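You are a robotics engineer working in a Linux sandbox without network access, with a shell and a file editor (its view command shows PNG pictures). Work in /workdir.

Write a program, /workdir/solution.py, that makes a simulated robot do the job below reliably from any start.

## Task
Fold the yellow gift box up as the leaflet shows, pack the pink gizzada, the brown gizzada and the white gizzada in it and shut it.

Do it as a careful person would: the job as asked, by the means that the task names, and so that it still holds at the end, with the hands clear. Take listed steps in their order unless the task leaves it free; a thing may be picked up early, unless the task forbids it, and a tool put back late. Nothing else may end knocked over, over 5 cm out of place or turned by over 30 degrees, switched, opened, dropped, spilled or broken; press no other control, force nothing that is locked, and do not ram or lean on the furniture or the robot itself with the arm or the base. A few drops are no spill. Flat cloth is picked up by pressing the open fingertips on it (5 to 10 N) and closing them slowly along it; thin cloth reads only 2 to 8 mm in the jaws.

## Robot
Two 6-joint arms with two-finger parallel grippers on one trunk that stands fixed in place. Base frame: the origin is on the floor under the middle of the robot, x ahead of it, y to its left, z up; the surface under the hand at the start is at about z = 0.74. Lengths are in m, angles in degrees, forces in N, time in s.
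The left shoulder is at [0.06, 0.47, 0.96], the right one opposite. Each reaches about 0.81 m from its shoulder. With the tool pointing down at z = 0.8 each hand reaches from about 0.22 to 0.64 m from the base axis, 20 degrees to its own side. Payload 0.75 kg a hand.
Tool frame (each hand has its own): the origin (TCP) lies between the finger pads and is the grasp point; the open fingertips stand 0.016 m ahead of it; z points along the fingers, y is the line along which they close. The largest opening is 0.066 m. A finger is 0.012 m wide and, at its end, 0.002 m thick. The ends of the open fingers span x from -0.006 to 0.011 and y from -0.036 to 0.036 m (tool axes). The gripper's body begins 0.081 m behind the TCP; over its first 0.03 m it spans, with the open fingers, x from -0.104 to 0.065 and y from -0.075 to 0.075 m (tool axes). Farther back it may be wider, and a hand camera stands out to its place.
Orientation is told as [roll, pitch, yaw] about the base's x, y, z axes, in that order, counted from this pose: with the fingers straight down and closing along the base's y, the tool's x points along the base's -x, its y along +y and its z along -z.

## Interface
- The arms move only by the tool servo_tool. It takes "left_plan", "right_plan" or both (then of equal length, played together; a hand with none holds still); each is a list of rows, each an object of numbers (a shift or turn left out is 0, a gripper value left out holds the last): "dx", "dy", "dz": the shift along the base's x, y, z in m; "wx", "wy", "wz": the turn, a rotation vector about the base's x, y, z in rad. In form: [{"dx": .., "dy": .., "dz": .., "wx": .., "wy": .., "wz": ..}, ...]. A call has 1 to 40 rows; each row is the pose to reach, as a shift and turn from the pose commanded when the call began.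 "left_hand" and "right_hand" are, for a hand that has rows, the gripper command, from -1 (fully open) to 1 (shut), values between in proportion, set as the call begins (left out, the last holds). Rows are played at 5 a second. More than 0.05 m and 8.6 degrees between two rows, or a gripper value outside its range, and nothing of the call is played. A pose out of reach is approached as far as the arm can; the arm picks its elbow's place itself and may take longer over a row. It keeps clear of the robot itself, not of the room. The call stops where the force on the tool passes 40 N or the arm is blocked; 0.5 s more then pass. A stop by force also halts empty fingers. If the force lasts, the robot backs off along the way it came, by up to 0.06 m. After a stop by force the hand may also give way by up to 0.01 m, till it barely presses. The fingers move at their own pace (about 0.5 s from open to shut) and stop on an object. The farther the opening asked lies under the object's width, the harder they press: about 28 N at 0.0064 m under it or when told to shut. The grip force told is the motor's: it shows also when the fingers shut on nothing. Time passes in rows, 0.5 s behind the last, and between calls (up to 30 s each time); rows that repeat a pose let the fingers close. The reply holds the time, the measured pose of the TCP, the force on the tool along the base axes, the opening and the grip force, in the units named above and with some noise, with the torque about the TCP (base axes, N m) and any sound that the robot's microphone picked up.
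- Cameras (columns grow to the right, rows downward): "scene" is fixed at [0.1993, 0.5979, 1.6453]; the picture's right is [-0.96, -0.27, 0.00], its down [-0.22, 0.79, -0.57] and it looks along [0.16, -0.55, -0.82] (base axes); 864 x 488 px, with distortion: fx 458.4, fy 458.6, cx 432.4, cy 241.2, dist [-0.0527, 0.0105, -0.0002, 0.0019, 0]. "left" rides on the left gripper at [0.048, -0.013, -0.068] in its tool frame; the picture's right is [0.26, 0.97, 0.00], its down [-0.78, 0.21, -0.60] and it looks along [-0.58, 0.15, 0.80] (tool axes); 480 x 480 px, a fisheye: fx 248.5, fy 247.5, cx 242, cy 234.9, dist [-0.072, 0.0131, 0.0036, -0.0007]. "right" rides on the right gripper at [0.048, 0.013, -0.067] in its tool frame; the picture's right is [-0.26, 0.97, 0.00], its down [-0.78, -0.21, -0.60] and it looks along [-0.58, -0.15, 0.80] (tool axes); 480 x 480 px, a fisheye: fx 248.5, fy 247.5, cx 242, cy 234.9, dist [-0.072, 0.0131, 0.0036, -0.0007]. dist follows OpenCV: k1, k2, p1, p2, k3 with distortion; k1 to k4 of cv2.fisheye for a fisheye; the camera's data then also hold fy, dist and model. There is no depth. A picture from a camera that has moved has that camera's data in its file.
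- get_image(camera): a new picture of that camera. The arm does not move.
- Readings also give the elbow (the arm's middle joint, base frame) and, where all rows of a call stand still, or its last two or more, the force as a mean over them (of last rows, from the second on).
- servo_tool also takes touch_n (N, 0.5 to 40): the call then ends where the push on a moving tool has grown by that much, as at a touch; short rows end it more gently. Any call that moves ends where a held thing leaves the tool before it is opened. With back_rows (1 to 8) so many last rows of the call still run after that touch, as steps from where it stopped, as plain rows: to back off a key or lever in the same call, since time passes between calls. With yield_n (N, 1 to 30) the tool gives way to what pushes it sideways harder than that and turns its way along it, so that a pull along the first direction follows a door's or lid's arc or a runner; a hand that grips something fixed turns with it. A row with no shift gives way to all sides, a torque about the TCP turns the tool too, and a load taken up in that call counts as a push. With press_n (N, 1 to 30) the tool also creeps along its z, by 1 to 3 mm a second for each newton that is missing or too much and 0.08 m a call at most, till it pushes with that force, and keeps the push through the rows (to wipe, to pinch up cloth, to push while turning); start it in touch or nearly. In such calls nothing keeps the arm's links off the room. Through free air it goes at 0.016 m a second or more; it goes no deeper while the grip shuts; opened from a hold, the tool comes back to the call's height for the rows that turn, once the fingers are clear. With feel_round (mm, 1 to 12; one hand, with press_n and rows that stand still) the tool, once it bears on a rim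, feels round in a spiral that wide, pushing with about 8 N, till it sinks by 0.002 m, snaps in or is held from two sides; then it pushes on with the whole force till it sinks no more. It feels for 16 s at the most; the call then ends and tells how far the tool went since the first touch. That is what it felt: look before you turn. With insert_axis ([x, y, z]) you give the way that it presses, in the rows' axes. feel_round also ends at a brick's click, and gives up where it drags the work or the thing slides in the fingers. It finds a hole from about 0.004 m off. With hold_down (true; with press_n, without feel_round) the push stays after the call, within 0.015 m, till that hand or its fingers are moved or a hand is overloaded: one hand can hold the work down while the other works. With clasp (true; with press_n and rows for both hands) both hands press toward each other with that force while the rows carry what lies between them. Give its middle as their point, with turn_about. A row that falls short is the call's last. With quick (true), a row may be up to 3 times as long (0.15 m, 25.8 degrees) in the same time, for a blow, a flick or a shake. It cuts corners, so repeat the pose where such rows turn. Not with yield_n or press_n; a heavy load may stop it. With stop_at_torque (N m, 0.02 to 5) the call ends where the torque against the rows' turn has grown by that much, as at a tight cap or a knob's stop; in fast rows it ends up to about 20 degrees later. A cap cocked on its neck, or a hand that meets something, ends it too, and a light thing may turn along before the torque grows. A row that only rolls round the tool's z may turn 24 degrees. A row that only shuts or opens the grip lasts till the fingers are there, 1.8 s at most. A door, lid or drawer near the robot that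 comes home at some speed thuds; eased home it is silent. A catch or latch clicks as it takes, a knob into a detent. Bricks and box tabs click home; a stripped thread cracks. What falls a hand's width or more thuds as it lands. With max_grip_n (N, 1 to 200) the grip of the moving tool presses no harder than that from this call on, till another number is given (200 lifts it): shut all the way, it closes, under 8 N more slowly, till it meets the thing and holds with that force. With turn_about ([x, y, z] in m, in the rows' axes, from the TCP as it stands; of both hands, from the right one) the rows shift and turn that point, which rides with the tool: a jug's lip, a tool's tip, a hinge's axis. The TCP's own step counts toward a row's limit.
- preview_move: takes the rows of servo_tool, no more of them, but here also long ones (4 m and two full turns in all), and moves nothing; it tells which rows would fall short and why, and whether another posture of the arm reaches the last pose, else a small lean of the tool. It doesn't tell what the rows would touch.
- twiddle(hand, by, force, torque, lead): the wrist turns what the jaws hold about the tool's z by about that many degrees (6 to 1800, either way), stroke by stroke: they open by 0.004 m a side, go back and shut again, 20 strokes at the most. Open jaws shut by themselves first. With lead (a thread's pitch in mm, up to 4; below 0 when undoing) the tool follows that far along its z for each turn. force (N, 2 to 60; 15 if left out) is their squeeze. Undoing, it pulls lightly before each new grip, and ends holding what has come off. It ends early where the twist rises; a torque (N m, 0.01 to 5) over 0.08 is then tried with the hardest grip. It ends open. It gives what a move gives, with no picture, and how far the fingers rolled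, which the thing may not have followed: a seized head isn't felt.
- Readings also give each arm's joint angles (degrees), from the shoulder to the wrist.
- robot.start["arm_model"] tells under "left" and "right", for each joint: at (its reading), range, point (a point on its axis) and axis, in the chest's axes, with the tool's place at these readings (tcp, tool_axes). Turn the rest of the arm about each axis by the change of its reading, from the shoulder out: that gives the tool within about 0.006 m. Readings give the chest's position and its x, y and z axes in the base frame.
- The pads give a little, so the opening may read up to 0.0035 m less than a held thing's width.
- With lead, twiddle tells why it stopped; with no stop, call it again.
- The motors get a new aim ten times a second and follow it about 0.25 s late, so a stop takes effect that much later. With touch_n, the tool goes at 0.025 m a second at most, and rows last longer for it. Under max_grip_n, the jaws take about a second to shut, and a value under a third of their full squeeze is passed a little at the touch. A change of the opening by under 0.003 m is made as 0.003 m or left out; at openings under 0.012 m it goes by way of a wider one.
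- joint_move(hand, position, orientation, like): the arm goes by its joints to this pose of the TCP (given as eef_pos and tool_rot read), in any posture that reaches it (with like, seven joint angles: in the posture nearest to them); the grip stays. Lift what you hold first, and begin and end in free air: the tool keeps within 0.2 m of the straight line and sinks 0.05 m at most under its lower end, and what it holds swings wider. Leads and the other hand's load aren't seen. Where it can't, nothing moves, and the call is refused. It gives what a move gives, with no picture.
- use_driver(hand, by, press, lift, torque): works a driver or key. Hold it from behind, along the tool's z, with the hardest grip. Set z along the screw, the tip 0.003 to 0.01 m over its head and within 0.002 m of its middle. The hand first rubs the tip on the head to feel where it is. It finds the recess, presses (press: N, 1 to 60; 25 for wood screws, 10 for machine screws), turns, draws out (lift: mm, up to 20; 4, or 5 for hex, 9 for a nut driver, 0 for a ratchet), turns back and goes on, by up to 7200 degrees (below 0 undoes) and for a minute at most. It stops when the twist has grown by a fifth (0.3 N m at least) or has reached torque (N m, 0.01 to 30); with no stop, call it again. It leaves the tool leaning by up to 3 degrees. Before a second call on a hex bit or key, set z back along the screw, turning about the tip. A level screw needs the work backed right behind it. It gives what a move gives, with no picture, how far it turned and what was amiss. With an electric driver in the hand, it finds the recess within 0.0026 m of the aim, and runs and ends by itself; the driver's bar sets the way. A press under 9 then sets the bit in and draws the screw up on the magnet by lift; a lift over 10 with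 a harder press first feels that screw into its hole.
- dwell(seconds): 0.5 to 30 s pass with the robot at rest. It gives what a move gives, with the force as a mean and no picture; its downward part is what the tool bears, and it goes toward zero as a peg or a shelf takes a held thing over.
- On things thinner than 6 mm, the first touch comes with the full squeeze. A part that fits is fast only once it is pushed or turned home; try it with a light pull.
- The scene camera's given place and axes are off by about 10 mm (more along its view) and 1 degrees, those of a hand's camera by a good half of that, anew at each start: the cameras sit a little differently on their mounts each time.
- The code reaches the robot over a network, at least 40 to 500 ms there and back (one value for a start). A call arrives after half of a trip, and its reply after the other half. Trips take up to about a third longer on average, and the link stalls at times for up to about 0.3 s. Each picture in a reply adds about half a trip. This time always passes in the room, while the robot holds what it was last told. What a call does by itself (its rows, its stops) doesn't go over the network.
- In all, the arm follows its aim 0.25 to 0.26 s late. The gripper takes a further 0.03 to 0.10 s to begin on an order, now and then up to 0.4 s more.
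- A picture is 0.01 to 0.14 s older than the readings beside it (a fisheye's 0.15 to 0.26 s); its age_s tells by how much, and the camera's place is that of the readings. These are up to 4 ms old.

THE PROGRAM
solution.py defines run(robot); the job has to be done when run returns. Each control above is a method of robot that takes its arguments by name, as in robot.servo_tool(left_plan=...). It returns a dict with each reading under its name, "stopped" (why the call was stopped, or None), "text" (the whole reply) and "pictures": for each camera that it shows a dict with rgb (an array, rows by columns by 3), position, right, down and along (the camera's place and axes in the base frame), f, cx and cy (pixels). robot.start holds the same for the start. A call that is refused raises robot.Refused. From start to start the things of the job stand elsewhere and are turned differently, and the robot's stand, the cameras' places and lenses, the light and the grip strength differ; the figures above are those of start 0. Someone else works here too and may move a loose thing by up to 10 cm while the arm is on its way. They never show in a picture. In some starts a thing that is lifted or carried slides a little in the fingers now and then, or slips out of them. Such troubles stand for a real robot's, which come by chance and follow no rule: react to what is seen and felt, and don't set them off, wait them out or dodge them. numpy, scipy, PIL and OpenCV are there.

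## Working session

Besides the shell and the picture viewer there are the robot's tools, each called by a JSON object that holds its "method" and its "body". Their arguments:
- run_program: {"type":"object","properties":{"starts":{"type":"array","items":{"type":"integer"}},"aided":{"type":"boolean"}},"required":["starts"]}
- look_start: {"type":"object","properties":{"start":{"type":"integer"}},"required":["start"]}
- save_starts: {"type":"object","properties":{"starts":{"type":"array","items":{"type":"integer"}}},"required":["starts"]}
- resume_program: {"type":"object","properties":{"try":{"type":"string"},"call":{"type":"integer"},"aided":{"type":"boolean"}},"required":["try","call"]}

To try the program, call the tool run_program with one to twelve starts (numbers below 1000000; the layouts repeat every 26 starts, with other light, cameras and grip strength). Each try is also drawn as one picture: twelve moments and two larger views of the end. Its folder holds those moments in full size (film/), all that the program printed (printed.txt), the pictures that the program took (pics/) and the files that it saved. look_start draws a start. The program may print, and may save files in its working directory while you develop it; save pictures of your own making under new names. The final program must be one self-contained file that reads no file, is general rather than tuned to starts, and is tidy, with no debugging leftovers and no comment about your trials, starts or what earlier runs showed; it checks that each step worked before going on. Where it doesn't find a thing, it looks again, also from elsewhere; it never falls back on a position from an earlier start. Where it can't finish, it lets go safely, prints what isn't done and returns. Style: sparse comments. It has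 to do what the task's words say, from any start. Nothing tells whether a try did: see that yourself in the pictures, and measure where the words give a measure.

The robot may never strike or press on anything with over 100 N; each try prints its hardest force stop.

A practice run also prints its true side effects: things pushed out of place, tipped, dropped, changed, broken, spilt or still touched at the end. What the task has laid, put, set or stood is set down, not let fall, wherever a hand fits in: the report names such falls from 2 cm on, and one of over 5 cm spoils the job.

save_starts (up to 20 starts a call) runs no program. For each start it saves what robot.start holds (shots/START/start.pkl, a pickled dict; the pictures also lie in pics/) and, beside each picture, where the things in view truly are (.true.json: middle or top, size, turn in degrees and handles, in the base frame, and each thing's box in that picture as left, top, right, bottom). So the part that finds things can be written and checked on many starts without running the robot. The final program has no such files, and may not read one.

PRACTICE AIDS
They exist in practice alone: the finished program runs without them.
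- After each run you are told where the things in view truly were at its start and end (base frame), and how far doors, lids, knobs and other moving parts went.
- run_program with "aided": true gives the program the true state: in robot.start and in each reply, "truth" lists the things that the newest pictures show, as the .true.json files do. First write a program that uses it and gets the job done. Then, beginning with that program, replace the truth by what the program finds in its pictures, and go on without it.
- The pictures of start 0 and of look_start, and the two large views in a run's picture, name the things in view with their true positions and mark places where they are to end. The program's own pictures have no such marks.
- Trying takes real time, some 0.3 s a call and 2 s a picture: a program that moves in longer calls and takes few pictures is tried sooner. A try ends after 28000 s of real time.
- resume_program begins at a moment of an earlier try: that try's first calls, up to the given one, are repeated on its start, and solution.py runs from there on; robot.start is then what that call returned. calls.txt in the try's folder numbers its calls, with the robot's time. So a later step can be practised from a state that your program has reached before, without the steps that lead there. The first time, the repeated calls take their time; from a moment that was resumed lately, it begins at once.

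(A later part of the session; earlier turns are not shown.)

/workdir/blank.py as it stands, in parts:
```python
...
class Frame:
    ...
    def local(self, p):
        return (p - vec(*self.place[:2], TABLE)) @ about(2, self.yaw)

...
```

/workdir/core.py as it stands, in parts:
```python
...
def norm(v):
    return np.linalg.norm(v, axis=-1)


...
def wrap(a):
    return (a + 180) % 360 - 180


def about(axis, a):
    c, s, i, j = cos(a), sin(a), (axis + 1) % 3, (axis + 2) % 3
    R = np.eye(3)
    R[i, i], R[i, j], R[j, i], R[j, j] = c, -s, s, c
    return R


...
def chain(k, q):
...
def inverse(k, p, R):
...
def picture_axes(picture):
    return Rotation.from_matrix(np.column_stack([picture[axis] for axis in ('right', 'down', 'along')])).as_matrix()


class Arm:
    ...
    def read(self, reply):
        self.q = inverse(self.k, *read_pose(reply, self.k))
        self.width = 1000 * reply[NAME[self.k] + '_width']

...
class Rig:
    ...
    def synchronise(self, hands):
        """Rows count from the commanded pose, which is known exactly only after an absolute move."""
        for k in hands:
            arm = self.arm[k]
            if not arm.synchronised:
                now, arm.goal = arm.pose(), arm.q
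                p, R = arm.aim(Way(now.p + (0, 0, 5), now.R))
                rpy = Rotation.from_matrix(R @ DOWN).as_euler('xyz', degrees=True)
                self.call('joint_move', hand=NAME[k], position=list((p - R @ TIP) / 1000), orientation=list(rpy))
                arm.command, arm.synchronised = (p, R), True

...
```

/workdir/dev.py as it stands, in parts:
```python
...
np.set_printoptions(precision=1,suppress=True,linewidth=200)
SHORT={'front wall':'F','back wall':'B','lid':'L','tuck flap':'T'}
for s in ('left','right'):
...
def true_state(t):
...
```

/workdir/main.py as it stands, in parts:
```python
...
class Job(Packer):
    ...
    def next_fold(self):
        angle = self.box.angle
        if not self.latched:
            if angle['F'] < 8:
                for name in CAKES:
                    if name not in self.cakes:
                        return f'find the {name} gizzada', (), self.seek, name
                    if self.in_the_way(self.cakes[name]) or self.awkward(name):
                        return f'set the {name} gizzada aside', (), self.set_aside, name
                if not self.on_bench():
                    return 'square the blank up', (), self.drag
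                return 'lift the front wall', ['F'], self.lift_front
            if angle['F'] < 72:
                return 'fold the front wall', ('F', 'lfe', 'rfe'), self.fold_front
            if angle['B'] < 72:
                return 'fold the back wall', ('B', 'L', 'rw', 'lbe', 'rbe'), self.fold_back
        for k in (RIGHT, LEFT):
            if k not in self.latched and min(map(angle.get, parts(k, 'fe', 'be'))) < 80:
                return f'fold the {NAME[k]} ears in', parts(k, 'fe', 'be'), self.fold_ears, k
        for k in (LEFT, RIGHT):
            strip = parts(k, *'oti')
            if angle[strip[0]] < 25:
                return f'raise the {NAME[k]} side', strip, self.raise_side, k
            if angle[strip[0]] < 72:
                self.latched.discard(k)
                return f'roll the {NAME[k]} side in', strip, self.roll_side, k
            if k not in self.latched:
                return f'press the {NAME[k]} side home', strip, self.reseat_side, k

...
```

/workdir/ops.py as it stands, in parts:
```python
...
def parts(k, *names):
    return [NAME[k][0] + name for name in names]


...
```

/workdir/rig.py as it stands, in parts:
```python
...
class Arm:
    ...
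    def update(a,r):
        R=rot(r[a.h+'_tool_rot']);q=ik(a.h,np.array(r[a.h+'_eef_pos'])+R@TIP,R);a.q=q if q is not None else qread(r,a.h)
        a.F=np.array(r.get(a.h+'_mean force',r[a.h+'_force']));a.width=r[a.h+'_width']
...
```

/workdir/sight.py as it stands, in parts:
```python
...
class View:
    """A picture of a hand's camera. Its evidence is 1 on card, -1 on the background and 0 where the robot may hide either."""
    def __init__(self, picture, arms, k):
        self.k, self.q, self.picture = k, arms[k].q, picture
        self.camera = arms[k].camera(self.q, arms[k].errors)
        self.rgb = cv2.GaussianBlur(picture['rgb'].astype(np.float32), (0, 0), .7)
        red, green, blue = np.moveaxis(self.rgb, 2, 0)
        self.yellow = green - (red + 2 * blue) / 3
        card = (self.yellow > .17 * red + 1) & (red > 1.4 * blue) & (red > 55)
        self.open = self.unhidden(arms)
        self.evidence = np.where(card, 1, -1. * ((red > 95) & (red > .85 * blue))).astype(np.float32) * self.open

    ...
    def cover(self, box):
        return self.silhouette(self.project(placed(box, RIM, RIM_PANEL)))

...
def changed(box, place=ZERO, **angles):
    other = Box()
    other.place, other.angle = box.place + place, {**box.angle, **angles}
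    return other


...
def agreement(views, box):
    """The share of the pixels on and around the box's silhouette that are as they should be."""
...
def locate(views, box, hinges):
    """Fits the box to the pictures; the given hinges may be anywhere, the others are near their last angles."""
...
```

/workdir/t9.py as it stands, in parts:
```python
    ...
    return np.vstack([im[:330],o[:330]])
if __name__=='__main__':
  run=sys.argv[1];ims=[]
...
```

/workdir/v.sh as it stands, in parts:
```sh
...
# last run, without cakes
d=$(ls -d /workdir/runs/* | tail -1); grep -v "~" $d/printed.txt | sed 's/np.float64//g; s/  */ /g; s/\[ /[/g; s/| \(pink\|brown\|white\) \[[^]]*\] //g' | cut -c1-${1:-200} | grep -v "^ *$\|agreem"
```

```bash
cd /workdir && cat > t17.py <<'E'
import sys,glob,re,os
from dev import *
from multiprocessing import Pool
def hinges_of(task):
    k=LEFT if 'left' in task else RIGHT
    if 'lift the front' in task: return ['F']
    if 'fold the front' in task: return ['F','lfe','rfe']
    if 'back wall' in task: return ['B','L','rw','lbe','rbe']
    if 'ears' in task: return parts(k,'fe','be')
    if 'side' in task and 'aside' not in task: return parts(k,*'oti')
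    if 'wing' in task: return parts(k,'w')
    if 'tuck' in task or 'lid' in task: return ['L','T']
    return []
def looks(d):
    out=[];task=None;L=[];latched=set()
    for l in open(d+'/printed.txt').read().split('\n')+['== end call 0']:
        if l.startswith('=='):
            for i,(n,la) in enumerate(L):
                fs=[f'{d}/view{m:03d}.pkl' for m in (n-1,n) if os.path.exists(f'{d}/view{m:03d}.pkl')]
                if fs: out.append(dict(d=d,n=n,task=task,hinges=hinges_of(task) if i==len(L)-1 else [],files=fs,latched=la))
            task=l[3:].split(' call')[0];L=[]
        if 'click' in l and task and 'side' in task: latched=latched|{LEFT if 'left' in task else RIGHT}
        m=re.match(r'(\d+) looked',l)
        if m and task: L.append((int(m[1]),latched))
    return out
def load(o):
    D=[pickle.load(open(f,'rb')) for f in o['files']]
    return [View(d['picture'],d['arms'],d['k']) for d in D],D[-1]['box'],true_state(D[-1]['truth'])
ALL=[o for r in sys.argv[2:] or ('070','073','080') for d in sorted(glob.glob(f'runs/{r}*')) for o in looks(d)]
def one(o):
    V,box,(x,A,tilt,_)=load(o)
    if 'make_prior' in globals(): box=make_prior(box,o)
    b=fit(V,box,o)
    return dict(o,err=np.r_[b.local(np.r_[x[:2],TABLE])[:2],wrap(x[2]-b.yaw)],ang={n:(b.angle[n],A[n]) for n in A},agree=agreement(V,b),prior=box.angle)
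def report(R):
    E=np.array([r['err'] for r in R])
    print(len(R),'looks; place mean',E.mean(0),'rms',np.sqrt((E**2).mean(0)).round(2),'max',abs(E).max(0))
    a=np.array([r['agree'] for r in R]);print('agreement pct',np.percentile(a,[0,1,5,25,50]).round(3).tolist())
    for n in HINGES:
        e=np.array([np.subtract(*r['ang'][n]) for r in R if n in r['hinges'] and n in r['ang']])
        if len(e): print(f'{n}:{len(e)} {e.mean():.1f}±{e.std():.1f}/{abs(e).max():.0f}',end='  ')
    print()
    for r in R:
        bad={n:f'{a:.0f}/{b:.0f}' for n,(a,b) in r['ang'].items() if abs(a-b)>10 and n in r['hinges']}
        if bad or r['agree']<.925 or norm(r['err'][:2])>4: print(r['d'][5:],r['n'],r['task'][:22],r['err'],round(r['agree'],3),bad)
def fit(V,box,o): return locate(V,box,o['hinges'])
if __name__=='__main__':
    exec(sys.argv[1])
    with Pool(2) as p: R=p.map(one,ALL)
    pickle.dump(R,open('R.pkl','wb'));report(R)
E
export OMP_NUM_THREADS=1 OPENBLAS_NUM_THREADS=1; time python3 t17.py pass
```

```text
467 looks; place mean [-0.3 -0.4  0.2] rms [2.4 2.8 0.3] max [6.6 7.5 1.1]
agreement pct [0.913, 0.922, 0.93, 0.94, 0.95]
F:40 0.2±0.9/2  B:16 0.2±0.6/1  L:50 -0.3±2.7/5  T:25 -0.6±1.3/3  lfe:31 2.1±3.7/9  lbe:16 -0.9±0.6/2  lw:12 10.2±7.0/17  lo:16 -1.4±2.2/5  lt:16 0.2±6.9/22  li:16 1.0±6.1/17  rfe:31 -2.3±2.9/8  rbe:16 -0.8±0.3/1  rw:27 -2.6±3.7/12  ro:13 -7.2±7.3/18  rt:13 4.2±12.8/34  ri:13 -2.3±21.1/54  
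070_start0 482 fold the left wing [ 0.6  2.1 -0.1] 0.948 {'lw': '110/97'}
070_start1 120 set the pink gizzada a [ 3.7 -4.7 -0.6] 0.98 {}
070_start1 134 set the brown gizzada  [ 3.4 -4.5 -0.6] 0.978 {}
070_start1 143 square the blank up [ 5.  -2.6 -0.6] 0.981 {}
070_start1 152 square the blank up [ 5.1 -0.5 -0.6] 0.983 {}
070_start1 161 square the blank up [ 5.2  0.9 -0.5] 0.984 {}
070_start1 170 square the blank up [ 4.8  1.2 -0.5] 0.986 {}
070_start1 184 lift the front wall [ 4.7  1.6 -0.5] 0.982 {}
070_start1 198 fold the front wall [ 5.1  1.4 -0.5] 0.961 {}
070_start1 205 fold the back wall [ 4.6  1.7 -0.4] 0.947 {}
070_start1 232 fold the back wall [ 4.8  1.5 -0.5] 0.937 {}
070_start1 239 fold the right ears in [ 5.5  1.4 -0.3] 0.925 {}
070_start1 256 fold the right ears in [ 5.   1.1 -0.4] 0.936 {}
070_start1 267 fold the left ears in [ 5.3  1.8 -0.5] 0.954 {}
070_start1 284 fold the left ears in [ 4.8  1.6 -0.6] 0.965 {}
070_start1 296 raise the left side [ 4.7  1.8 -0.5] 0.963 {}
070_start1 320 roll the left side in [ 5.3  1.6 -0.4] 0.953 {'li': '96/107', 'lt': '93/71'}
070_start1 333 press the left side ho [ 5.7  1.7 -0.4] 0.961 {}
070_start1 344 raise the right side [ 4.6  0.5 -0.2] 0.935 {}
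070_start1 356 raise the right side [ 5.5  0.6 -0.3] 0.928 {}
070_start1 379 roll the right side in [ 5.1  0.9 -0.3] 0.93 {}
070_start1 383 stand the box in the m [ 5.   1.6 -0.3] 0.923 {}
070_start1 392 stand the box in the m [ 6.2  2.1 -0.4] 0.935 {}
070_start1 409 pack the pink gizzada [ 6.2  1.9 -0.5] 0.934 {}
070_start1 426 pack the brown gizzada [ 6.1  2.  -0.5] 0.932 {}
070_start1 439 make room for the whit [ 5.5  2.2 -0.5] 0.928 {}
070_start1 456 pack the white gizzada [ 5.9  2.  -0.5] 0.933 {}
070_start1 478 fold the tuck flap [ 5.8  1.8 -0.5] 0.944 {}
070_start1 498 fold the left wing [ 5.5  1.6 -0.6] 0.946 {'lw': '112/96'}
070_start1 518 fold the right wing [ 5.7  2.  -0.6] 0.953 {}
070_start1 547 shut the lid [ 5.8  1.6 -0.5] 0.968 {}
070_start11 529 fold the left wing [ 1.5  2.4 -0. ] 0.939 {'lw': '113/96'}
070_start12 120 set the brown gizzada  [ 4.4 -3.2  0.1] 0.975 {}
070_start12 134 set the white gizzada  [ 4.3 -2.7  0.1] 0.978 {}
070_start12 143 square the blank up [ 1.4 -4.9  0.1] 0.978 {}
070_start12 152 square the blank up [-1.8 -4.6  0.1] 0.976 {}
070_start12 161 square the blank up [-4.  -2.3  0. ] 0.978 {}
070_start12 170 square the blank up [-4.5 -0.2  0. ] 0.977 {}
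070_start12 179 square the blank up [-4.3  0.8  0. ] 0.978 {}
070_start12 188 square the blank up [-4.2  1.5  0. ] 0.978 {}
070_start7 120 set the pink gizzada a [-2.9  5.8  0.2] 0.981 {}
070_start7 134 set the white gizzada  [-3.1  5.8  0.2] 0.981 {}
070_start7 151 square the blank up [-4.9  4.5  0.3] 0.98 {}
070_start7 160 square the blank up [-6.6  0.9  0.3] 0.979 {}
070_start7 169 square the blank up [-4.7 -4.1  0.2] 0.983 {}
070_start7 178 square the blank up [-3.1 -5.7  0.3] 0.982 {}
070_start7 187 square the blank up [-2.1 -6.7  0.3] 0.983 {}
070_start7 196 square the blank up [-1.5 -6.5  0.3] 0.983 {}
070_start7 209 lift the front wall [-1.2 -6.5  0.3] 0.984 {}
070_start7 222 lift the front wall [-1.  -6.6  0.3] 0.981 {}
070_start7 236 fold the front wall [-1.3 -6.5  0.2] 0.966 {}
070_start7 243 fold the back wall [-1.2 -6.6  0.2] 0.955 {}
070_start7 273 fold the back wall [-0.9 -7.   0.3] 0.943 {}
070_start7 280 fold the right ears in [-1.1 -6.9  0.2] 0.94 {}
070_start7 297 fold the right ears in [-1.3 -6.9  0.3] 0.932 {}
070_start7 308 fold the left ears in [-0.6 -6.6  0.3] 0.939 {}
070_start7 325 fold the left ears in [-0.2 -6.2  0.4] 0.943 {}
070_start7 337 raise the left side [-0.4 -6.3  0.5] 0.928 {}
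070_start7 362 roll the left side in [-0.3 -6.5  0.4] 0.938 {'li': '111/97'}
070_start7 374 raise the right side [-0.9 -6.4  0.2] 0.934 {}
070_start7 386 raise the right side [-0.3 -7.3  0.3] 0.926 {}
070_start7 411 roll the right side in [-0.6 -7.3  0.3] 0.927 {}
070_start7 415 stand the box in the m [-0.4 -7.5  0.3] 0.931 {}
070_start7 424 stand the box in the m [ 0.4 -6.5  0.3] 0.934 {}
070_start7 441 pack the pink gizzada [ 0.3 -6.7  0.3] 0.932 {}
070_start7 458 pack the brown gizzada [ 0.2 -6.8  0.3] 0.934 {}
070_start7 471 make room for the whit [ 0.3 -6.6  0.3] 0.932 {}
070_start7 488 pack the white gizzada [ 0.4 -6.8  0.3] 0.929 {}
070_start7 510 fold the tuck flap [-0.1 -7.   0.4] 0.942 {}
070_start7 530 fold the left wing [ 0.2 -6.8  0.2] 0.943 {'lw': '109/97'}
070_start7 550 fold the right wing [ 0.2 -6.8  0.1] 0.945 {}
070_start7 579 shut the lid [ 0.1 -6.5  0.4] 0.967 {}
070_start8 120 set the pink gizzada a [ 1.1 -4.7 -0.2] 0.977 {}
070_start8 134 set the brown gizzada  [ 1.2 -4.4 -0.1] 0.981 {}
070_start8 143 square the blank up [ 1.7 -4.  -0.2] 0.982 {}
070_start8 152 square the blank up [ 1.3 -3.8 -0.1] 0.983 {}
070_start8 165 lift the front wall [ 1.5 -3.9 -0.1] 0.982 {}
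070_start8 193 fold the front wall [ 1.8 -4.  -0.2] 0.964 {}
070_start8 228 fold the back wall [ 1.7 -4.3 -0.1] 0.948 {}
070_start8 235 fold the right ears in [ 2.3 -4.1 -0.1] 0.949 {}
070_start8 252 fold the right ears in [ 2.  -3.6 -0.1] 0.944 {}
070_start8 263 fold the left ears in [ 1.2 -4.2 -0.1] 0.947 {}
070_start8 280 fold the left ears in [ 1.3 -3.8 -0. ] 0.962 {}
070_start8 292 raise the left side [ 1.3 -3.8 -0. ] 0.949 {}
070_start8 315 roll the left side in [ 1.5 -4.1  0. ] 0.961 {}
070_start8 327 raise the right side [ 2.6 -3.9 -0.1] 0.943 {}
070_start8 341 raise the right side [ 2.3 -3.7 -0.1] 0.948 {}
070_start8 348 raise the right side [ 2.2 -3.9 -0. ] 0.946 {}
070_start8 360 raise the right side [ 2.3 -4.1 -0. ] 0.937 {}
070_start8 384 roll the right side in [ 2.1 -3.8 -0. ] 0.942 {}
070_start8 388 stand the box in the m [ 2.3 -3.4 -0.2] 0.94 {}
070_start8 397 stand the box in the m [ 2.7 -3.7 -0.2] 0.943 {}
070_start8 414 pack the pink gizzada [ 2.5 -3.9 -0.3] 0.941 {}
070_start8 431 pack the brown gizzada [ 2.5 -3.8 -0.2] 0.941 {}
070_start8 444 make room for the whit [ 2.5 -4.  -0.2] 0.943 {}
070_start8 461 pack the white gizzada [ 2.5 -3.9 -0.2] 0.943 {}
070_start8 483 fold the tuck flap [ 2.2 -4.1  0. ] 0.952 {}
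070_start8 503 fold the left wing [ 2.3 -4.  -0.2] 0.948 {'lw': '109/97'}
070_start8 523 fold the right wing [ 2.7 -4.2 -0.2] 0.954 {}
070_start8 552 shut the lid [ 2.8 -4.  -0. ] 0.969 {}
073_start12 120 set the brown gizzada  [ 3.9 -2.9  0.1] 0.976 {}
073_start12 134 set the white gizzada  [ 4.1 -3.1  0.1] 0.976 {}
073_start12 142 square the blank up [ 1.1 -6.   0.1] 0.98 {}
073_start12 150 square the blank up [-0.6 -4.6  0.1] 0.969 {}
073_start12 166 square the blank up [-4.6 -0.7  0.1] 0.977 {}
073_start12 174 square the blank up [-4.4  1.9  0.1] 0.978 {}
073_start12 182 square the blank up [-3.8  3.   0.1] 0.979 {}
073_start12 195 lift the front wall [-3.8  3.   0.1] 0.98 {}
073_start12 208 lift the front wall [-3.9  2.7  0.1] 0.98 {}
073_start12 222 fold the front wall [-3.8  2.9  0.1] 0.967 {}
073_start12 229 fold the back wall [-3.5  2.9  0.1] 0.964 {}
073_start12 259 fold the back wall [-3.9  2.8  0. ] 0.956 {}
073_start12 266 fold the right ears in [-3.8  2.9  0.2] 0.951 {}
073_start12 283 fold the right ears in [-4.   2.8  0.2] 0.951 {}
073_start12 294 fold the left ears in [-4.3  3.6  0.1] 0.962 {}
073_start12 311 fold the left ears in [-3.3  3.7  0.2] 0.961 {}
073_start12 323 raise the left side [-4.   3.6  0.3] 0.951 {}
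073_start12 346 roll the left side in [-3.4  4.   0.3] 0.957 {}
073_start12 358 raise the right side [-3.9  2.6  0.2] 0.949 {}
073_start12 370 raise the right side [-3.8  2.6  0.2] 0.942 {}
073_start12 396 roll the right side in [-3.5  2.8  0.1] 0.953 {'ri': '1/55', 'rt': '88/57'}
073_start12 403 roll the right side in [-3.8  2.5  0.1] 0.95 {}
073_start12 431 roll the right side in [-3.1  3.   0.1] 0.95 {'ri': '4/53', 'rt': '91/57'}
073_start12 438 roll the right side in [-4.   2.2  0.1] 0.951 {}
073_start12 466 roll the right side in [-3.7  3.6  0.1] 0.951 {}
073_start12 473 raise the right side [-4.2  2.8  0.1] 0.945 {}
073_start12 485 raise the right side [-4.1  2.9  0.1] 0.934 {}
073_start12 509 roll the right side in [-4.5  2.6  0.3] 0.947 {}
073_start12 521 raise the right side [-4.4  2.2  0.3] 0.938 {}
073_start12 545 roll the right side in [-4.6  2.5  0.2] 0.933 {}
073_start12 557 raise the right side [-4.9  3.   0.2] 0.936 {}
073_start12 581 roll the right side in [-4.9  2.6  0.2] 0.932 {}
073_start12 593 raise the right side [-4.5  2.6  0.2] 0.936 {}
073_start17 134 set the brown gizzada  [ 4.5  0.5 -0.1] 0.978 {}
073_start17 148 set the white gizzada  [ 4.1  0.3 -0.1] 0.979 {}
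073_start17 193 square the blank up [-1.4 -3.9 -0.1] 0.982 {}
073_start17 206 lift the front wall [-1.3 -4.  -0.2] 0.98 {}
073_start17 281 fold the right ears in [-2.2 -4.1  0.1] 0.951 {}
073_start17 292 fold the left ears in [-1.1 -4.  -0.1] 0.93 {}
073_start17 321 raise the left side [-1.1 -3.9 -0.1] 0.917 {}
073_start17 353 raise the right side [-2.2 -3.6 -0.1] 0.948 {}
073_start17 365 raise the right side [-2.  -3.9 -0.2] 0.937 {}
073_start17 390 roll the right side in [-2.  -3.9 -0.2] 0.947 {}
073_start17 394 stand the box in the m [-1.8 -4.2 -0.2] 0.946 {}
073_start17 403 stand the box in the m [-0.7 -4.1 -0. ] 0.94 {}
073_start17 420 pack the pink gizzada [-0.7 -4.1 -0.1] 0.936 {}
073_start17 437 pack the brown gizzada [-1.1 -3.9 -0. ] 0.931 {}
073_start17 450 make room for the whit [-1.3 -4.  -0.1] 0.935 {}
073_start17 489 fold the tuck flap [-1.1 -4.3 -0.2] 0.941 {}
073_start17 509 fold the left wing [-1.8 -4.  -0.1] 0.942 {}
073_start17 529 fold the right wing [-2.1 -3.9 -0.1] 0.945 {}
073_start17 558 shut the lid [-1.8 -4.2  0.1] 0.962 {}
073_start17 583 shut the lid [-1.7 -4.1 -0. ] 0.965 {}
073_start17 608 shut the lid [-1.9 -4.7 -0.2] 0.965 {}
073_start17 633 shut the lid [-1.3 -4.4 -0.4] 0.966 {}
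073_start17 658 shut the lid [-1.4 -4.8 -0.1] 0.965 {}
073_start21 283 raise the left side [-2.5  1.3  0.3] 0.92 {}
073_start21 369 stand the box in the m [-0.9  1.6  0.5] 0.922 {}
073_start21 386 pack the pink gizzada [-0.9  1.5  0.5] 0.925 {}
073_start21 441 pack the white gizzada [-0.6  1.   0.5] 0.921 {}
073_start21 483 fold the left wing [-1.5  1.2  0.3] 0.94 {'lw': '111/98'}
073_start23 148 set the white gizzada  [ 4.1 -1.   0.4] 0.977 {}
073_start24 300 roll the left side in [1.  1.6 0.1] 0.974 {'li': '112/95'}
073_start24 483 fold the right wing [1.5 1.6 0.1] 0.945 {'rw': '87/99'}
073_start3 471 fold the left wing [ 0.1 -1.6  0. ] 0.949 {'lw': '112/97'}
080_start42 349 roll the left side in [-1.5  0.2  0.5] 0.95 {'lt': '93/82'}
080_start42 515 fold the left wing [-1.5  0.3  0.4] 0.946 {'lw': '112/98'}
080_start44 120 set the pink gizzada a [5.3 0.4 0.8] 0.971 {}
080_start44 134 set the brown gizzada  [ 5.8 -0.2  0.9] 0.976 {}
080_start44 142 square the blank up [ 3.9 -2.5  0.8] 0.96 {}
080_start44 150 square the blank up [ 1.  -4.9  0.9] 0.978 {}
080_start44 158 square the blank up [-2.1 -4.1  0.9] 0.981 {}
080_start44 166 square the blank up [-3.2 -4.5  0.8] 0.979 {}
080_start44 179 lift the front wall [-2.8 -3.1  0.7] 0.976 {}
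080_start44 206 fold the front wall [-2.9 -3.2  0.8] 0.957 {}
080_start44 213 fold the back wall [-3.2 -3.4  0.9] 0.949 {}
080_start44 248 fold the right ears in [-3.1 -3.6  0.9] 0.94 {}
080_start44 265 fold the right ears in [-3.2 -3.6  0.9] 0.934 {}
080_start44 340 raise the right side [-2.8 -3.5  0.9] 0.93 {}
080_start44 352 raise the right side [-3.1 -3.7  1. ] 0.93 {}
080_start44 379 roll the right side in [-4.1 -3.4  0.9] 0.929 {}
080_start44 383 stand the box in the m [-3.1 -3.   0.9] 0.913 {}
080_start44 392 stand the box in the m [-1.6 -3.2  0.9] 0.92 {}
080_start44 429 roll the right side in [-2.6 -1.9  0.8] 0.93 {'ro': '73/89'}
080_start44 447 press the right side h [-1.9 -0.4  0.8] 0.93 {'ro': '72/90'}
080_start44 474 roll the right side in [-1.8 -0.5  0.8] 0.933 {'ro': '72/89'}
080_start44 492 press the right side h [-1.9 -0.5  0.9] 0.928 {'ri': '99/88', 'ro': '72/89'}
080_start44 510 press the right side h [-3.  -0.7  0.7] 0.935 {'ri': '99/89'}
real	0m59.464s
user	1m52.854s
sys	0m1.932s
```

```bash
cd /workdir && python3 - <<'E'
def sub(f,a,b):
    s=open(f).read(); assert s.count(a)==1,(f,a,s.count(a)); open(f,'w').write(s.replace(a,b))
sub('t17.py',"""        if bad or r['agree']<.925 or norm(r['err'][:2])>4: print(""","""        if bad and 'start12' not in r['d'] and not any(n[-1] in 'wti' and float(v.split('/')[0])>85 for n,v in bad.items()) or r['agree']<np.percentile(a,.7): print(""")
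sub('t17.py',"""    print(len(R),'looks; place mean',E.mean(0),""","""    W=np.array([np.r_[about(2,r['yaw'])[:2,:2]@r['err'][:2],r['err'][2]] for r in R]);D=np.array([r['d'] for r in R])
    for d in set(D): W[D==d]-=np.median(W[D==d],0)
    E=W
    print(len(R),'looks; place',""")
sub('t17.py',"return dict(o,err","return dict(o,yaw=b.yaw,err")
E
python3 - <<'E'
import pickle,cv2,numpy as np
import sys;sys.path.insert(0,'/workdir')
from dev import *
v=pickle.load(open('/workdir/runs/080_start44/view392.pkl','rb'));r=v['picture']['rgb']
print(r[62:100:3,240].tolist())
from PIL import Image
for f,pts in (('079_start44/pics/666_right.png',[(220,140),(235,150),(240,75),(60,180),(95,175),(250,420),(70,250),(75,215)]),('079_start46/pics/708_right.png',[(215,140),(240,72),(60,180),(250,420),(75,215)]),('079_start44/pics/665_left.png',[(420,175),(250,230),(270,290),(380,270),(450,215)])):
    a=np.array(Image.open('/workdir/runs/'+f));print([a[y,x,:3].tolist() for x,y in pts])
E
```

```text
[[152, 107, 68], [141, 101, 61], [202, 176, 92], [221, 203, 104], [227, 213, 125], [229, 218, 145], [231, 222, 164], [232, 222, 164], [221, 204, 110], [214, 187, 66], [200, 167, 52], [144, 102, 19], [148, 103, 23]]
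[[225, 217, 160], [226, 219, 160], [222, 209, 129], [188, 177, 164], [149, 105, 63], [197, 177, 153], [194, 183, 169], [176, 136, 32]]
[[241, 221, 131], [229, 202, 80], [206, 196, 181], [185, 168, 145], [155, 118, 36]]
[[255, 248, 221], [255, 255, 255], [170, 146, 118], [255, 252, 235], [255, 254, 236]]
```

```bash
cd /workdir && cp sight.py old/sight10.py && python3 - <<'E'
def sub(f,a,b):
    s=open(f).read(); assert s.count(a)==1,(f,a,s.count(a)); open(f,'w').write(s.replace(a,b))
sub('sight.py',"""        card = (self.yellow > .17 * red + 1) & (red > 1.4 * blue) & (red > 55)
""","""        pale = (self.yellow > .09 * red) & (green > .9 * red) & (red > 1.2 * blue)
        card = (self.yellow > .17 * red + 1) & (red > 1.4 * blue) & (red > 55) | pale & (self.yellow > .13 * red) & (red < 250)
""")
sub('sight.py',"((red > 95) & (red > .85 * blue))","((red > 95) & (red > .85 * blue) & ~pale)")
E
export OMP_NUM_THREADS=1 OPENBLAS_NUM_THREADS=1; python3 t17.py pass; for d in 3 5; do python3 t17.py "
_c=View.cover
View.cover=lambda s,b:cv2.dilate(_c(s,b),cv2.getStructuringElement(cv2.MORPH_ELLIPSE if $d>3 else cv2.MORPH_RECT,($d,$d)))"; done
```

```text
467 looks; place rms [0.5 0.5 0.1] max [3.  2.1 0.3]
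agreement pct [0.917, 0.926, 0.931, 0.942, 0.952]
F:40 0.3±0.9/2  B:16 0.2±0.6/1  L:50 -0.3±2.7/5  T:25 -0.6±1.3/3  lfe:31 2.1±3.7/9  lbe:16 -0.9±0.6/2  lw:12 10.1±6.9/17  lo:16 -1.4±2.2/5  lt:16 1.3±7.9/25  li:16 0.7±4.2/14  rfe:31 -2.5±2.6/8  rbe:16 -0.8±0.3/1  rw:27 -2.6±3.7/12  ro:13 -7.8±5.6/17  rt:13 3.9±14.9/38  ri:13 -3.1±23.1/60  
070_start1 383 stand the box in the m [ 5.   1.6 -0.3] 0.923 {}
073_start17 321 raise the left side [-1.1 -3.9 -0.1] 0.917 {}
073_start21 283 raise the left side [-2.5  1.3  0.3] 0.921 {}
073_start21 441 pack the white gizzada [-0.6  1.   0.5] 0.922 {}
080_start44 429 roll the right side in [-2.8 -1.8  0.9] 0.939 {'ro': '73/89'}
080_start44 447 press the right side h [-2.  -0.2  0.8] 0.938 {'ro': '72/90'}
080_start44 510 press the right side h [-2.9 -0.2  0.8] 0.946 {'ro': '78/89'}
467 looks; place rms [0.5 1.  0.1] max [ 3.1 14.5  0.4]
agreement pct [0.876, 0.89, 0.899, 0.919, 0.935]
F:40 0.2±0.9/3  B:16 0.2±0.6/1  L:50 -0.2±2.7/5  T:25 -0.6±1.3/3  lfe:31 1.2±6.5/28  lbe:16 -0.9±0.6/2  lw:12 10.2±6.8/17  lo:16 -1.4±2.2/5  lt:16 -0.7±4.6/11  li:16 -0.2±2.6/8  rfe:31 -2.5±2.5/7  rbe:16 -0.8±0.3/1  rw:27 -2.6±3.7/12  ro:13 -5.4±3.2/10  rt:13 -0.1±15.4/36  ri:13 -3.4±21.9/55  
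070_start7 337 raise the left side [-0.4 -6.3  0.5] 0.888 {}
070_start7 386 raise the right side [-0.3 -7.2  0.2] 0.886 {}
070_start8 179 fold the front wall [ 1.3 -2.7 -0.1] 0.956 {'lfe': '-28/0'}
073_start17 321 raise the left side [-1.2 -3.9 -0.1] 0.876 {}
073_start21 283 raise the left side [-2.5  1.3  0.3] 0.882 {}
080_start44 528 press the right side h [-3.6 -1.3  0.5] 0.921 {'rt': '80/91'}
467 looks; place rms [0.5 0.9 0.1] max [ 3.1 16.7  0.4]
agreement pct [0.845, 0.859, 0.87, 0.889, 0.908]
F:40 0.2±1.0/3  B:16 0.2±0.6/1  L:50 -0.2±2.8/5  T:25 -0.7±1.4/3  lfe:31 1.2±6.5/28  lbe:16 1.4±8.9/36  lw:12 10.2±6.9/17  lo:16 -1.4±2.2/5  lt:16 0.1±6.6/21  li:16 -0.1±2.5/7  rfe:31 -3.2±4.5/23  rbe:16 -0.8±0.3/1  rw:27 -2.6±3.7/12  ro:13 -5.1±2.8/10  rt:13 2.1±15.9/35  ri:13 -4.0±22.5/58  
070_start7 386 raise the right side [-0.3 -7.2  0.2] 0.856 {}
070_start8 179 fold the front wall [ 1.4 -2.6 -0. ] 0.931 {'lfe': '-28/0', 'rfe': '-23/0'}
073_start17 257 fold the back wall [-0.7 -3.6 -0.1] 0.867 {'lbe': '1/-35'}
073_start17 321 raise the left side [-1.2 -3.9 -0.1] 0.845 {}
073_start21 254 fold the left ears in [-1.8  1.1  0.2] 0.856 {}
073_start21 283 raise the left side [-2.5  1.3  0.3] 0.854 {}
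080_start44 528 press the right side h [-3.5 -1.   0.6] 0.891 {'rt': '80/91'}
```

```bash
cd /workdir && cat > t18.py <<'E'
import sys;args=sys.argv[1:];sys.argv=sys.argv[:1]+sorted({a.split(':')[0] for a in args})
from t17 import *
ims=[]
for a in args:
    d,n=a.split(':');o=next(o for o in ALL if o['d']=='runs/'+d and o['n']==int(n))
    V,box,_=load(o);b=locate(V,box,o['hinges']);print(a,round(agreement(V,b),3),{n:round(b.angle[n]) for n in HINGES})
    for v in V:
        im=v.picture['rgb'][:,:,::-1].copy();s=v.evidence*(2.*v.cover(b)-1);o=im//2;o[(s<0)&(v.evidence>0)]=(255,255,0);o[(s<0)&(v.evidence<0)]=(255,0,255)
        ims.append(np.vstack([cv2.resize(i[0:320,90:390],None,fx=1.1,fy=1.1) for i in (im,o)]))
cv2.imwrite('m.png',np.hstack(ims))
E
python3 t18.py 073_start17:321 070_start1:383 073_start21:441
```

```text
073_start17:321 0.917 {'F': 90, 'B': 90, 'L': 0, 'T': 1, 'lfe': 102, 'lbe': 100, 'lw': 1, 'lo': 50, 'lt': 8, 'li': 2, 'rfe': 95, 'rbe': 92, 'rw': 2, 'ro': 1, 'rt': -1, 'ri': -1}Traceback (most recent call last):
  File "/workdir/t18.py", line 5, in <module>
    d,n=a.split(':');o=next(o for o in ALL if o['d']=='runs/'+d and o['n']==int(n))
                       ~~~~^^^^^^^^^^^^^^^^^^^^^^^^^^^^^^^^^^^^^^^^^^^^^^^^^^^^^^^^
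StopIteration
```

View /workdir/m.png

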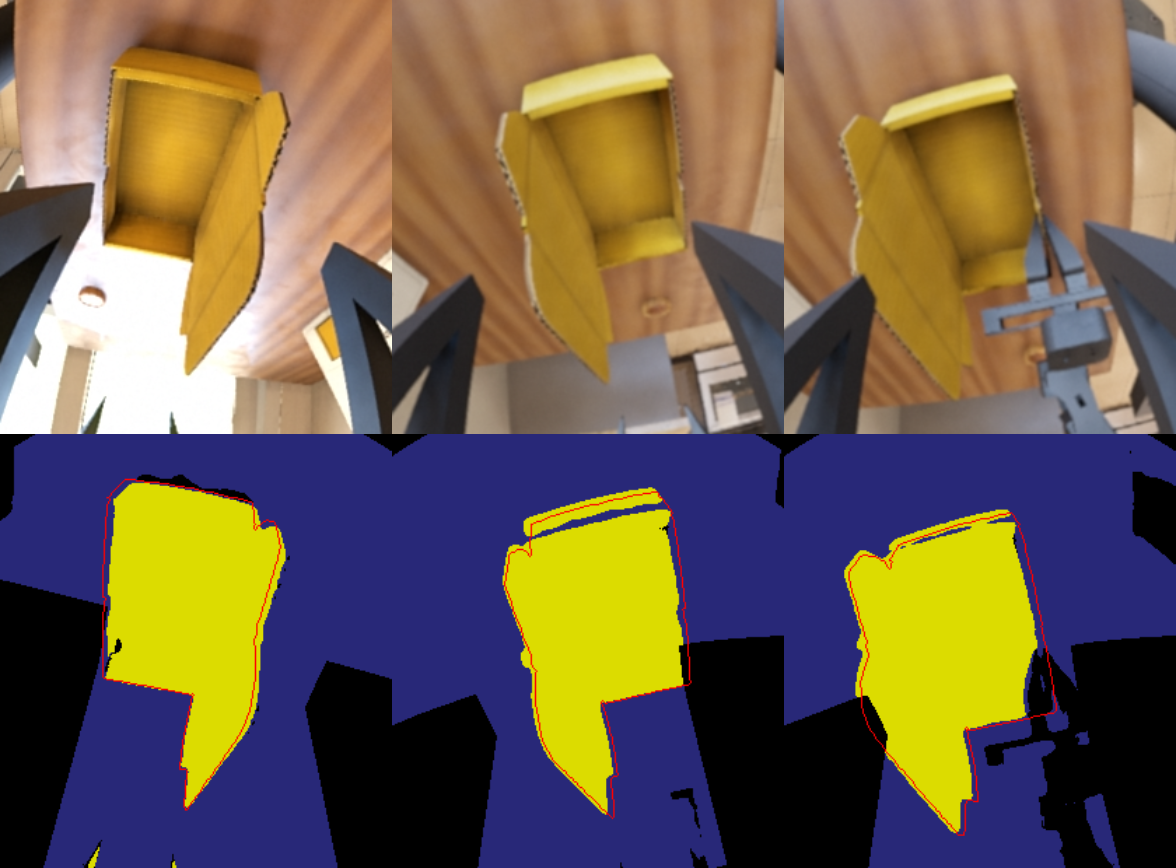

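```bash
cd /workdir && sed -i "s/sys.argv\[:1\]+sorted/sys.argv[:1]+['']+sorted/" t18.py && python3 t18.py 073_start17:321 070_start1:383 073_start21:441 | cut -c1-60
```

```text
073_start17:321 0.917 {'F': 90, 'B': 90, 'L': 0, 'T': 1, 'lf
070_start1:383 0.923 {'F': 90, 'B': 90, 'L': 0, 'T': 0, 'lfe
073_start21:441 0.922 {'F': 90, 'B': 88, 'L': 3, 'T': -1, 'l
```

View /workdir/m.png

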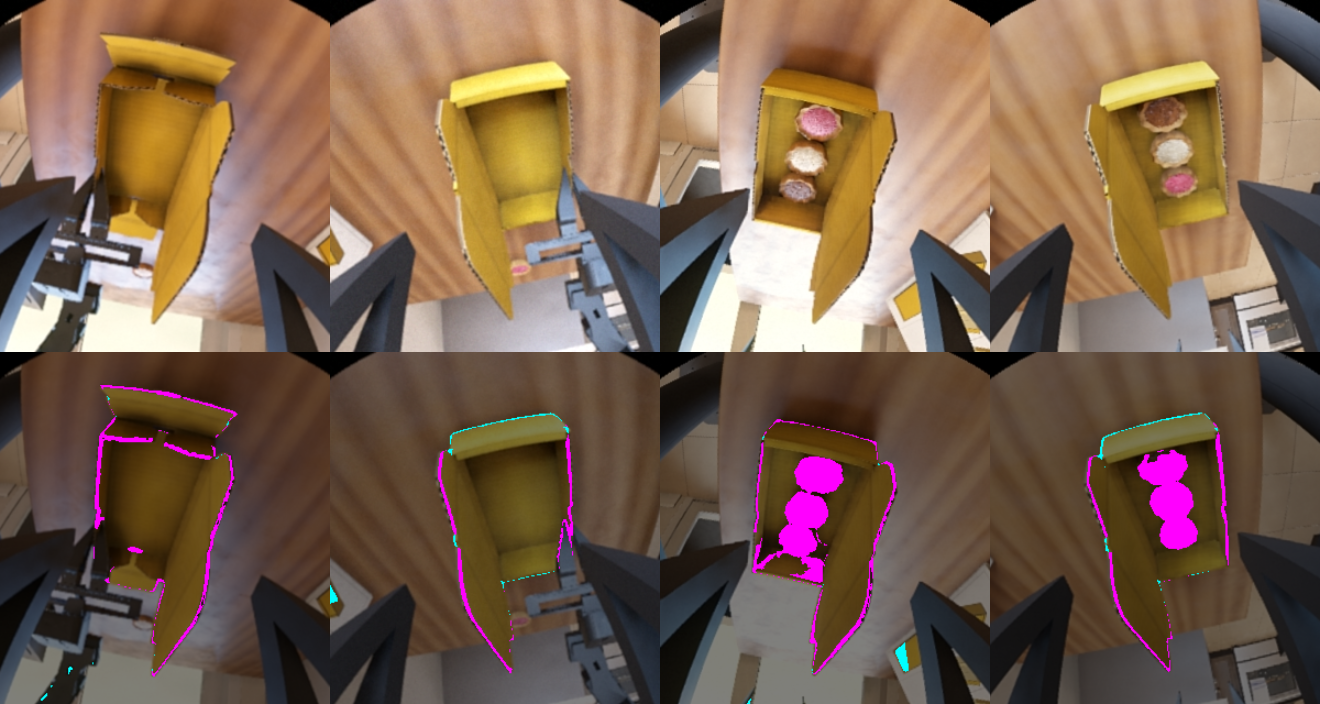

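```bash
cd /workdir && cat > t19.py <<'E'
import sys;sys.argv=sys.argv[:1]
from t17 import *
def ag(views,box,inner,outer=25):
    right=wrong=0
    for view in views:
        cover=view.cover(box);sign=view.evidence*(2.*cover-1)
        band=lambda n:cv2.morphologyEx(cover,cv2.MORPH_GRADIENT,np.ones((n,n)))>0
        near=band(outer)&~band(inner)
        right,wrong=right+(sign[near]>0).sum(),wrong+(sign[near]<0).sum()
    return right/(right+wrong+1)
def one(o):
    V,box,(x,A,tilt,_)=load(o);b=locate(V,box,o['hinges']);r={}
    alt={'good':b,'x8':changed(b,vec(8,0,0)),'y8':changed(b,vec(0,8,0)),'yaw4':changed(b,vec(0,0,4)),'L20':changed(b,L=b.angle['L']+20)}
    k=V[-1].k;s=NAME[k][0]
    if b.angle[s+'o']>80: alt['open']=changed(b,**{s+'o':50,s+'t':57,s+'i':55})
    if b.angle['B']>80: alt['B20']=changed(b,B=70)
    return o,{n:[agreement(V,c),ag(V,c,5),ag(V,c,7)] for n,c in alt.items()}
with Pool(2) as p: R=p.map(one,ALL)
for n in ('good','x8','y8','yaw4','L20','open','B20'):
    a=np.array([r[n] for o,r in R if n in r]);print(n,[np.percentile(a[:,i],[0,2,10,50,90,100]).round(3).tolist() for i in range(3)])
for o,r in sorted(R,key=lambda x:x[1]['good'][2])[:6]: print(o['d'],o['n'],o['task'],np.round(r['good'],3).tolist())
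E
export OMP_NUM_THREADS=1 OPENBLAS_NUM_THREADS=1; python3 t19.py; cat > t20.py <<'E'
import json,glob
from dev import *
from PIL import Image
ref=[pickle.load(open(f'runs/080_start44/view{n}.pkl','rb')) for n in (391,392)]
fs=sorted(glob.glob('runs/079_start44/pics/*.png'))[-14:]
box=changed(ref[1]['box']);box.place=vec(403,24,-90)
box.angle.update(F=90,B=90,L=1,T=82,lw=96,rw=96,lo=90,lt=81,li=97,ro=90,rt=81,ri=97)
for pair in zip(fs[::2],fs[1::2]):
    V=[]
    for f,d in zip(pair,ref):
        k=d['k'];arm=d['arms'][k];J=json.load(open(f[:-3]+'json'));pic=dict(d['picture'],**{a:J[a] for a in ('position','right','down','along')},rgb=np.array(Image.open(f))[...,:3])
        if not hasattr(arm,'mount'):
            p,R=chain(k,arm.q)[:2];arm.mount=R.T@(1000*vec(*d['picture']['position'])-p)
        R=picture_axes(pic)@arm.lens.T;arm.q=inverse(k,1000*vec(*pic['position'])-R@arm.mount,R)
        V.append(View(pic,d['arms'],k))
    b=locate(V,box,['rw']);print(f[-14:],b.place,round(b.angle['rw']),round(agreement(V,b),3));box.place=b.place
E
python3 t20.py
```

```text
good [[0.917, 0.928, 0.935, 0.952, 0.981, 0.987], [0.974, 0.981, 0.984, 0.994, 1.0, 1.0], [0.985, 0.989, 0.993, 0.999, 1.0, 1.0]]
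x8 [[0.734, 0.743, 0.755, 0.797, 0.891, 0.93], [0.775, 0.79, 0.805, 0.845, 0.949, 0.975], [0.801, 0.816, 0.83, 0.868, 0.968, 0.99]]
y8 [[0.822, 0.871, 0.888, 0.905, 0.927, 0.941], [0.879, 0.929, 0.943, 0.958, 0.975, 0.986], [0.902, 0.946, 0.961, 0.976, 0.988, 0.996]]
yaw4 [[0.737, 0.758, 0.78, 0.836, 0.881, 0.919], [0.785, 0.807, 0.831, 0.888, 0.936, 0.971], [0.811, 0.835, 0.856, 0.91, 0.954, 0.987]]
L20 [[0.687, 0.693, 0.707, 0.763, 0.913, 0.976], [0.711, 0.719, 0.736, 0.794, 0.938, 1.0], [0.716, 0.727, 0.746, 0.801, 0.943, 1.0]]
open [[0.85, 0.859, 0.867, 0.899, 0.915, 0.954], [0.899, 0.902, 0.912, 0.943, 0.952, 0.984], [0.908, 0.912, 0.924, 0.953, 0.964, 0.991]]
B20 [[0.67, 0.686, 0.7, 0.743, 0.771, 0.845], [0.698, 0.713, 0.726, 0.77, 0.8, 0.876], [0.706, 0.721, 0.734, 0.779, 0.806, 0.885]]
runs/073_start21 441 pack the white gizzada [0.922, 0.976, 0.985]
runs/080_start44 265 fold the right ears in [0.941, 0.983, 0.987]
runs/070_start1 256 fold the right ears in [0.937, 0.982, 0.987]
runs/073_start17 321 raise the left side [0.917, 0.974, 0.988]
runs/073_start17 529 fold the right wing [0.945, 0.981, 0.988]
runs/070_start7 297 fold the right ears in [0.932, 0.978, 0.988]
/542_right.png [404.3  18.3 -88.4] 4 0.946
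/563_right.png [404.5  18.3 -88.5] 83 0.935
/584_right.png [404.4  17.8 -88.6] 83 0.943
/604_right.png [404.7  18.2 -88.6] 84 0.942
/625_right.png [404.3  18.  -88.8] 83 0.938
/646_right.png [404.   17.8 -89.1] 85 0.943
/666_right.png [403.2  17.3 -89.2] 83 0.935
```

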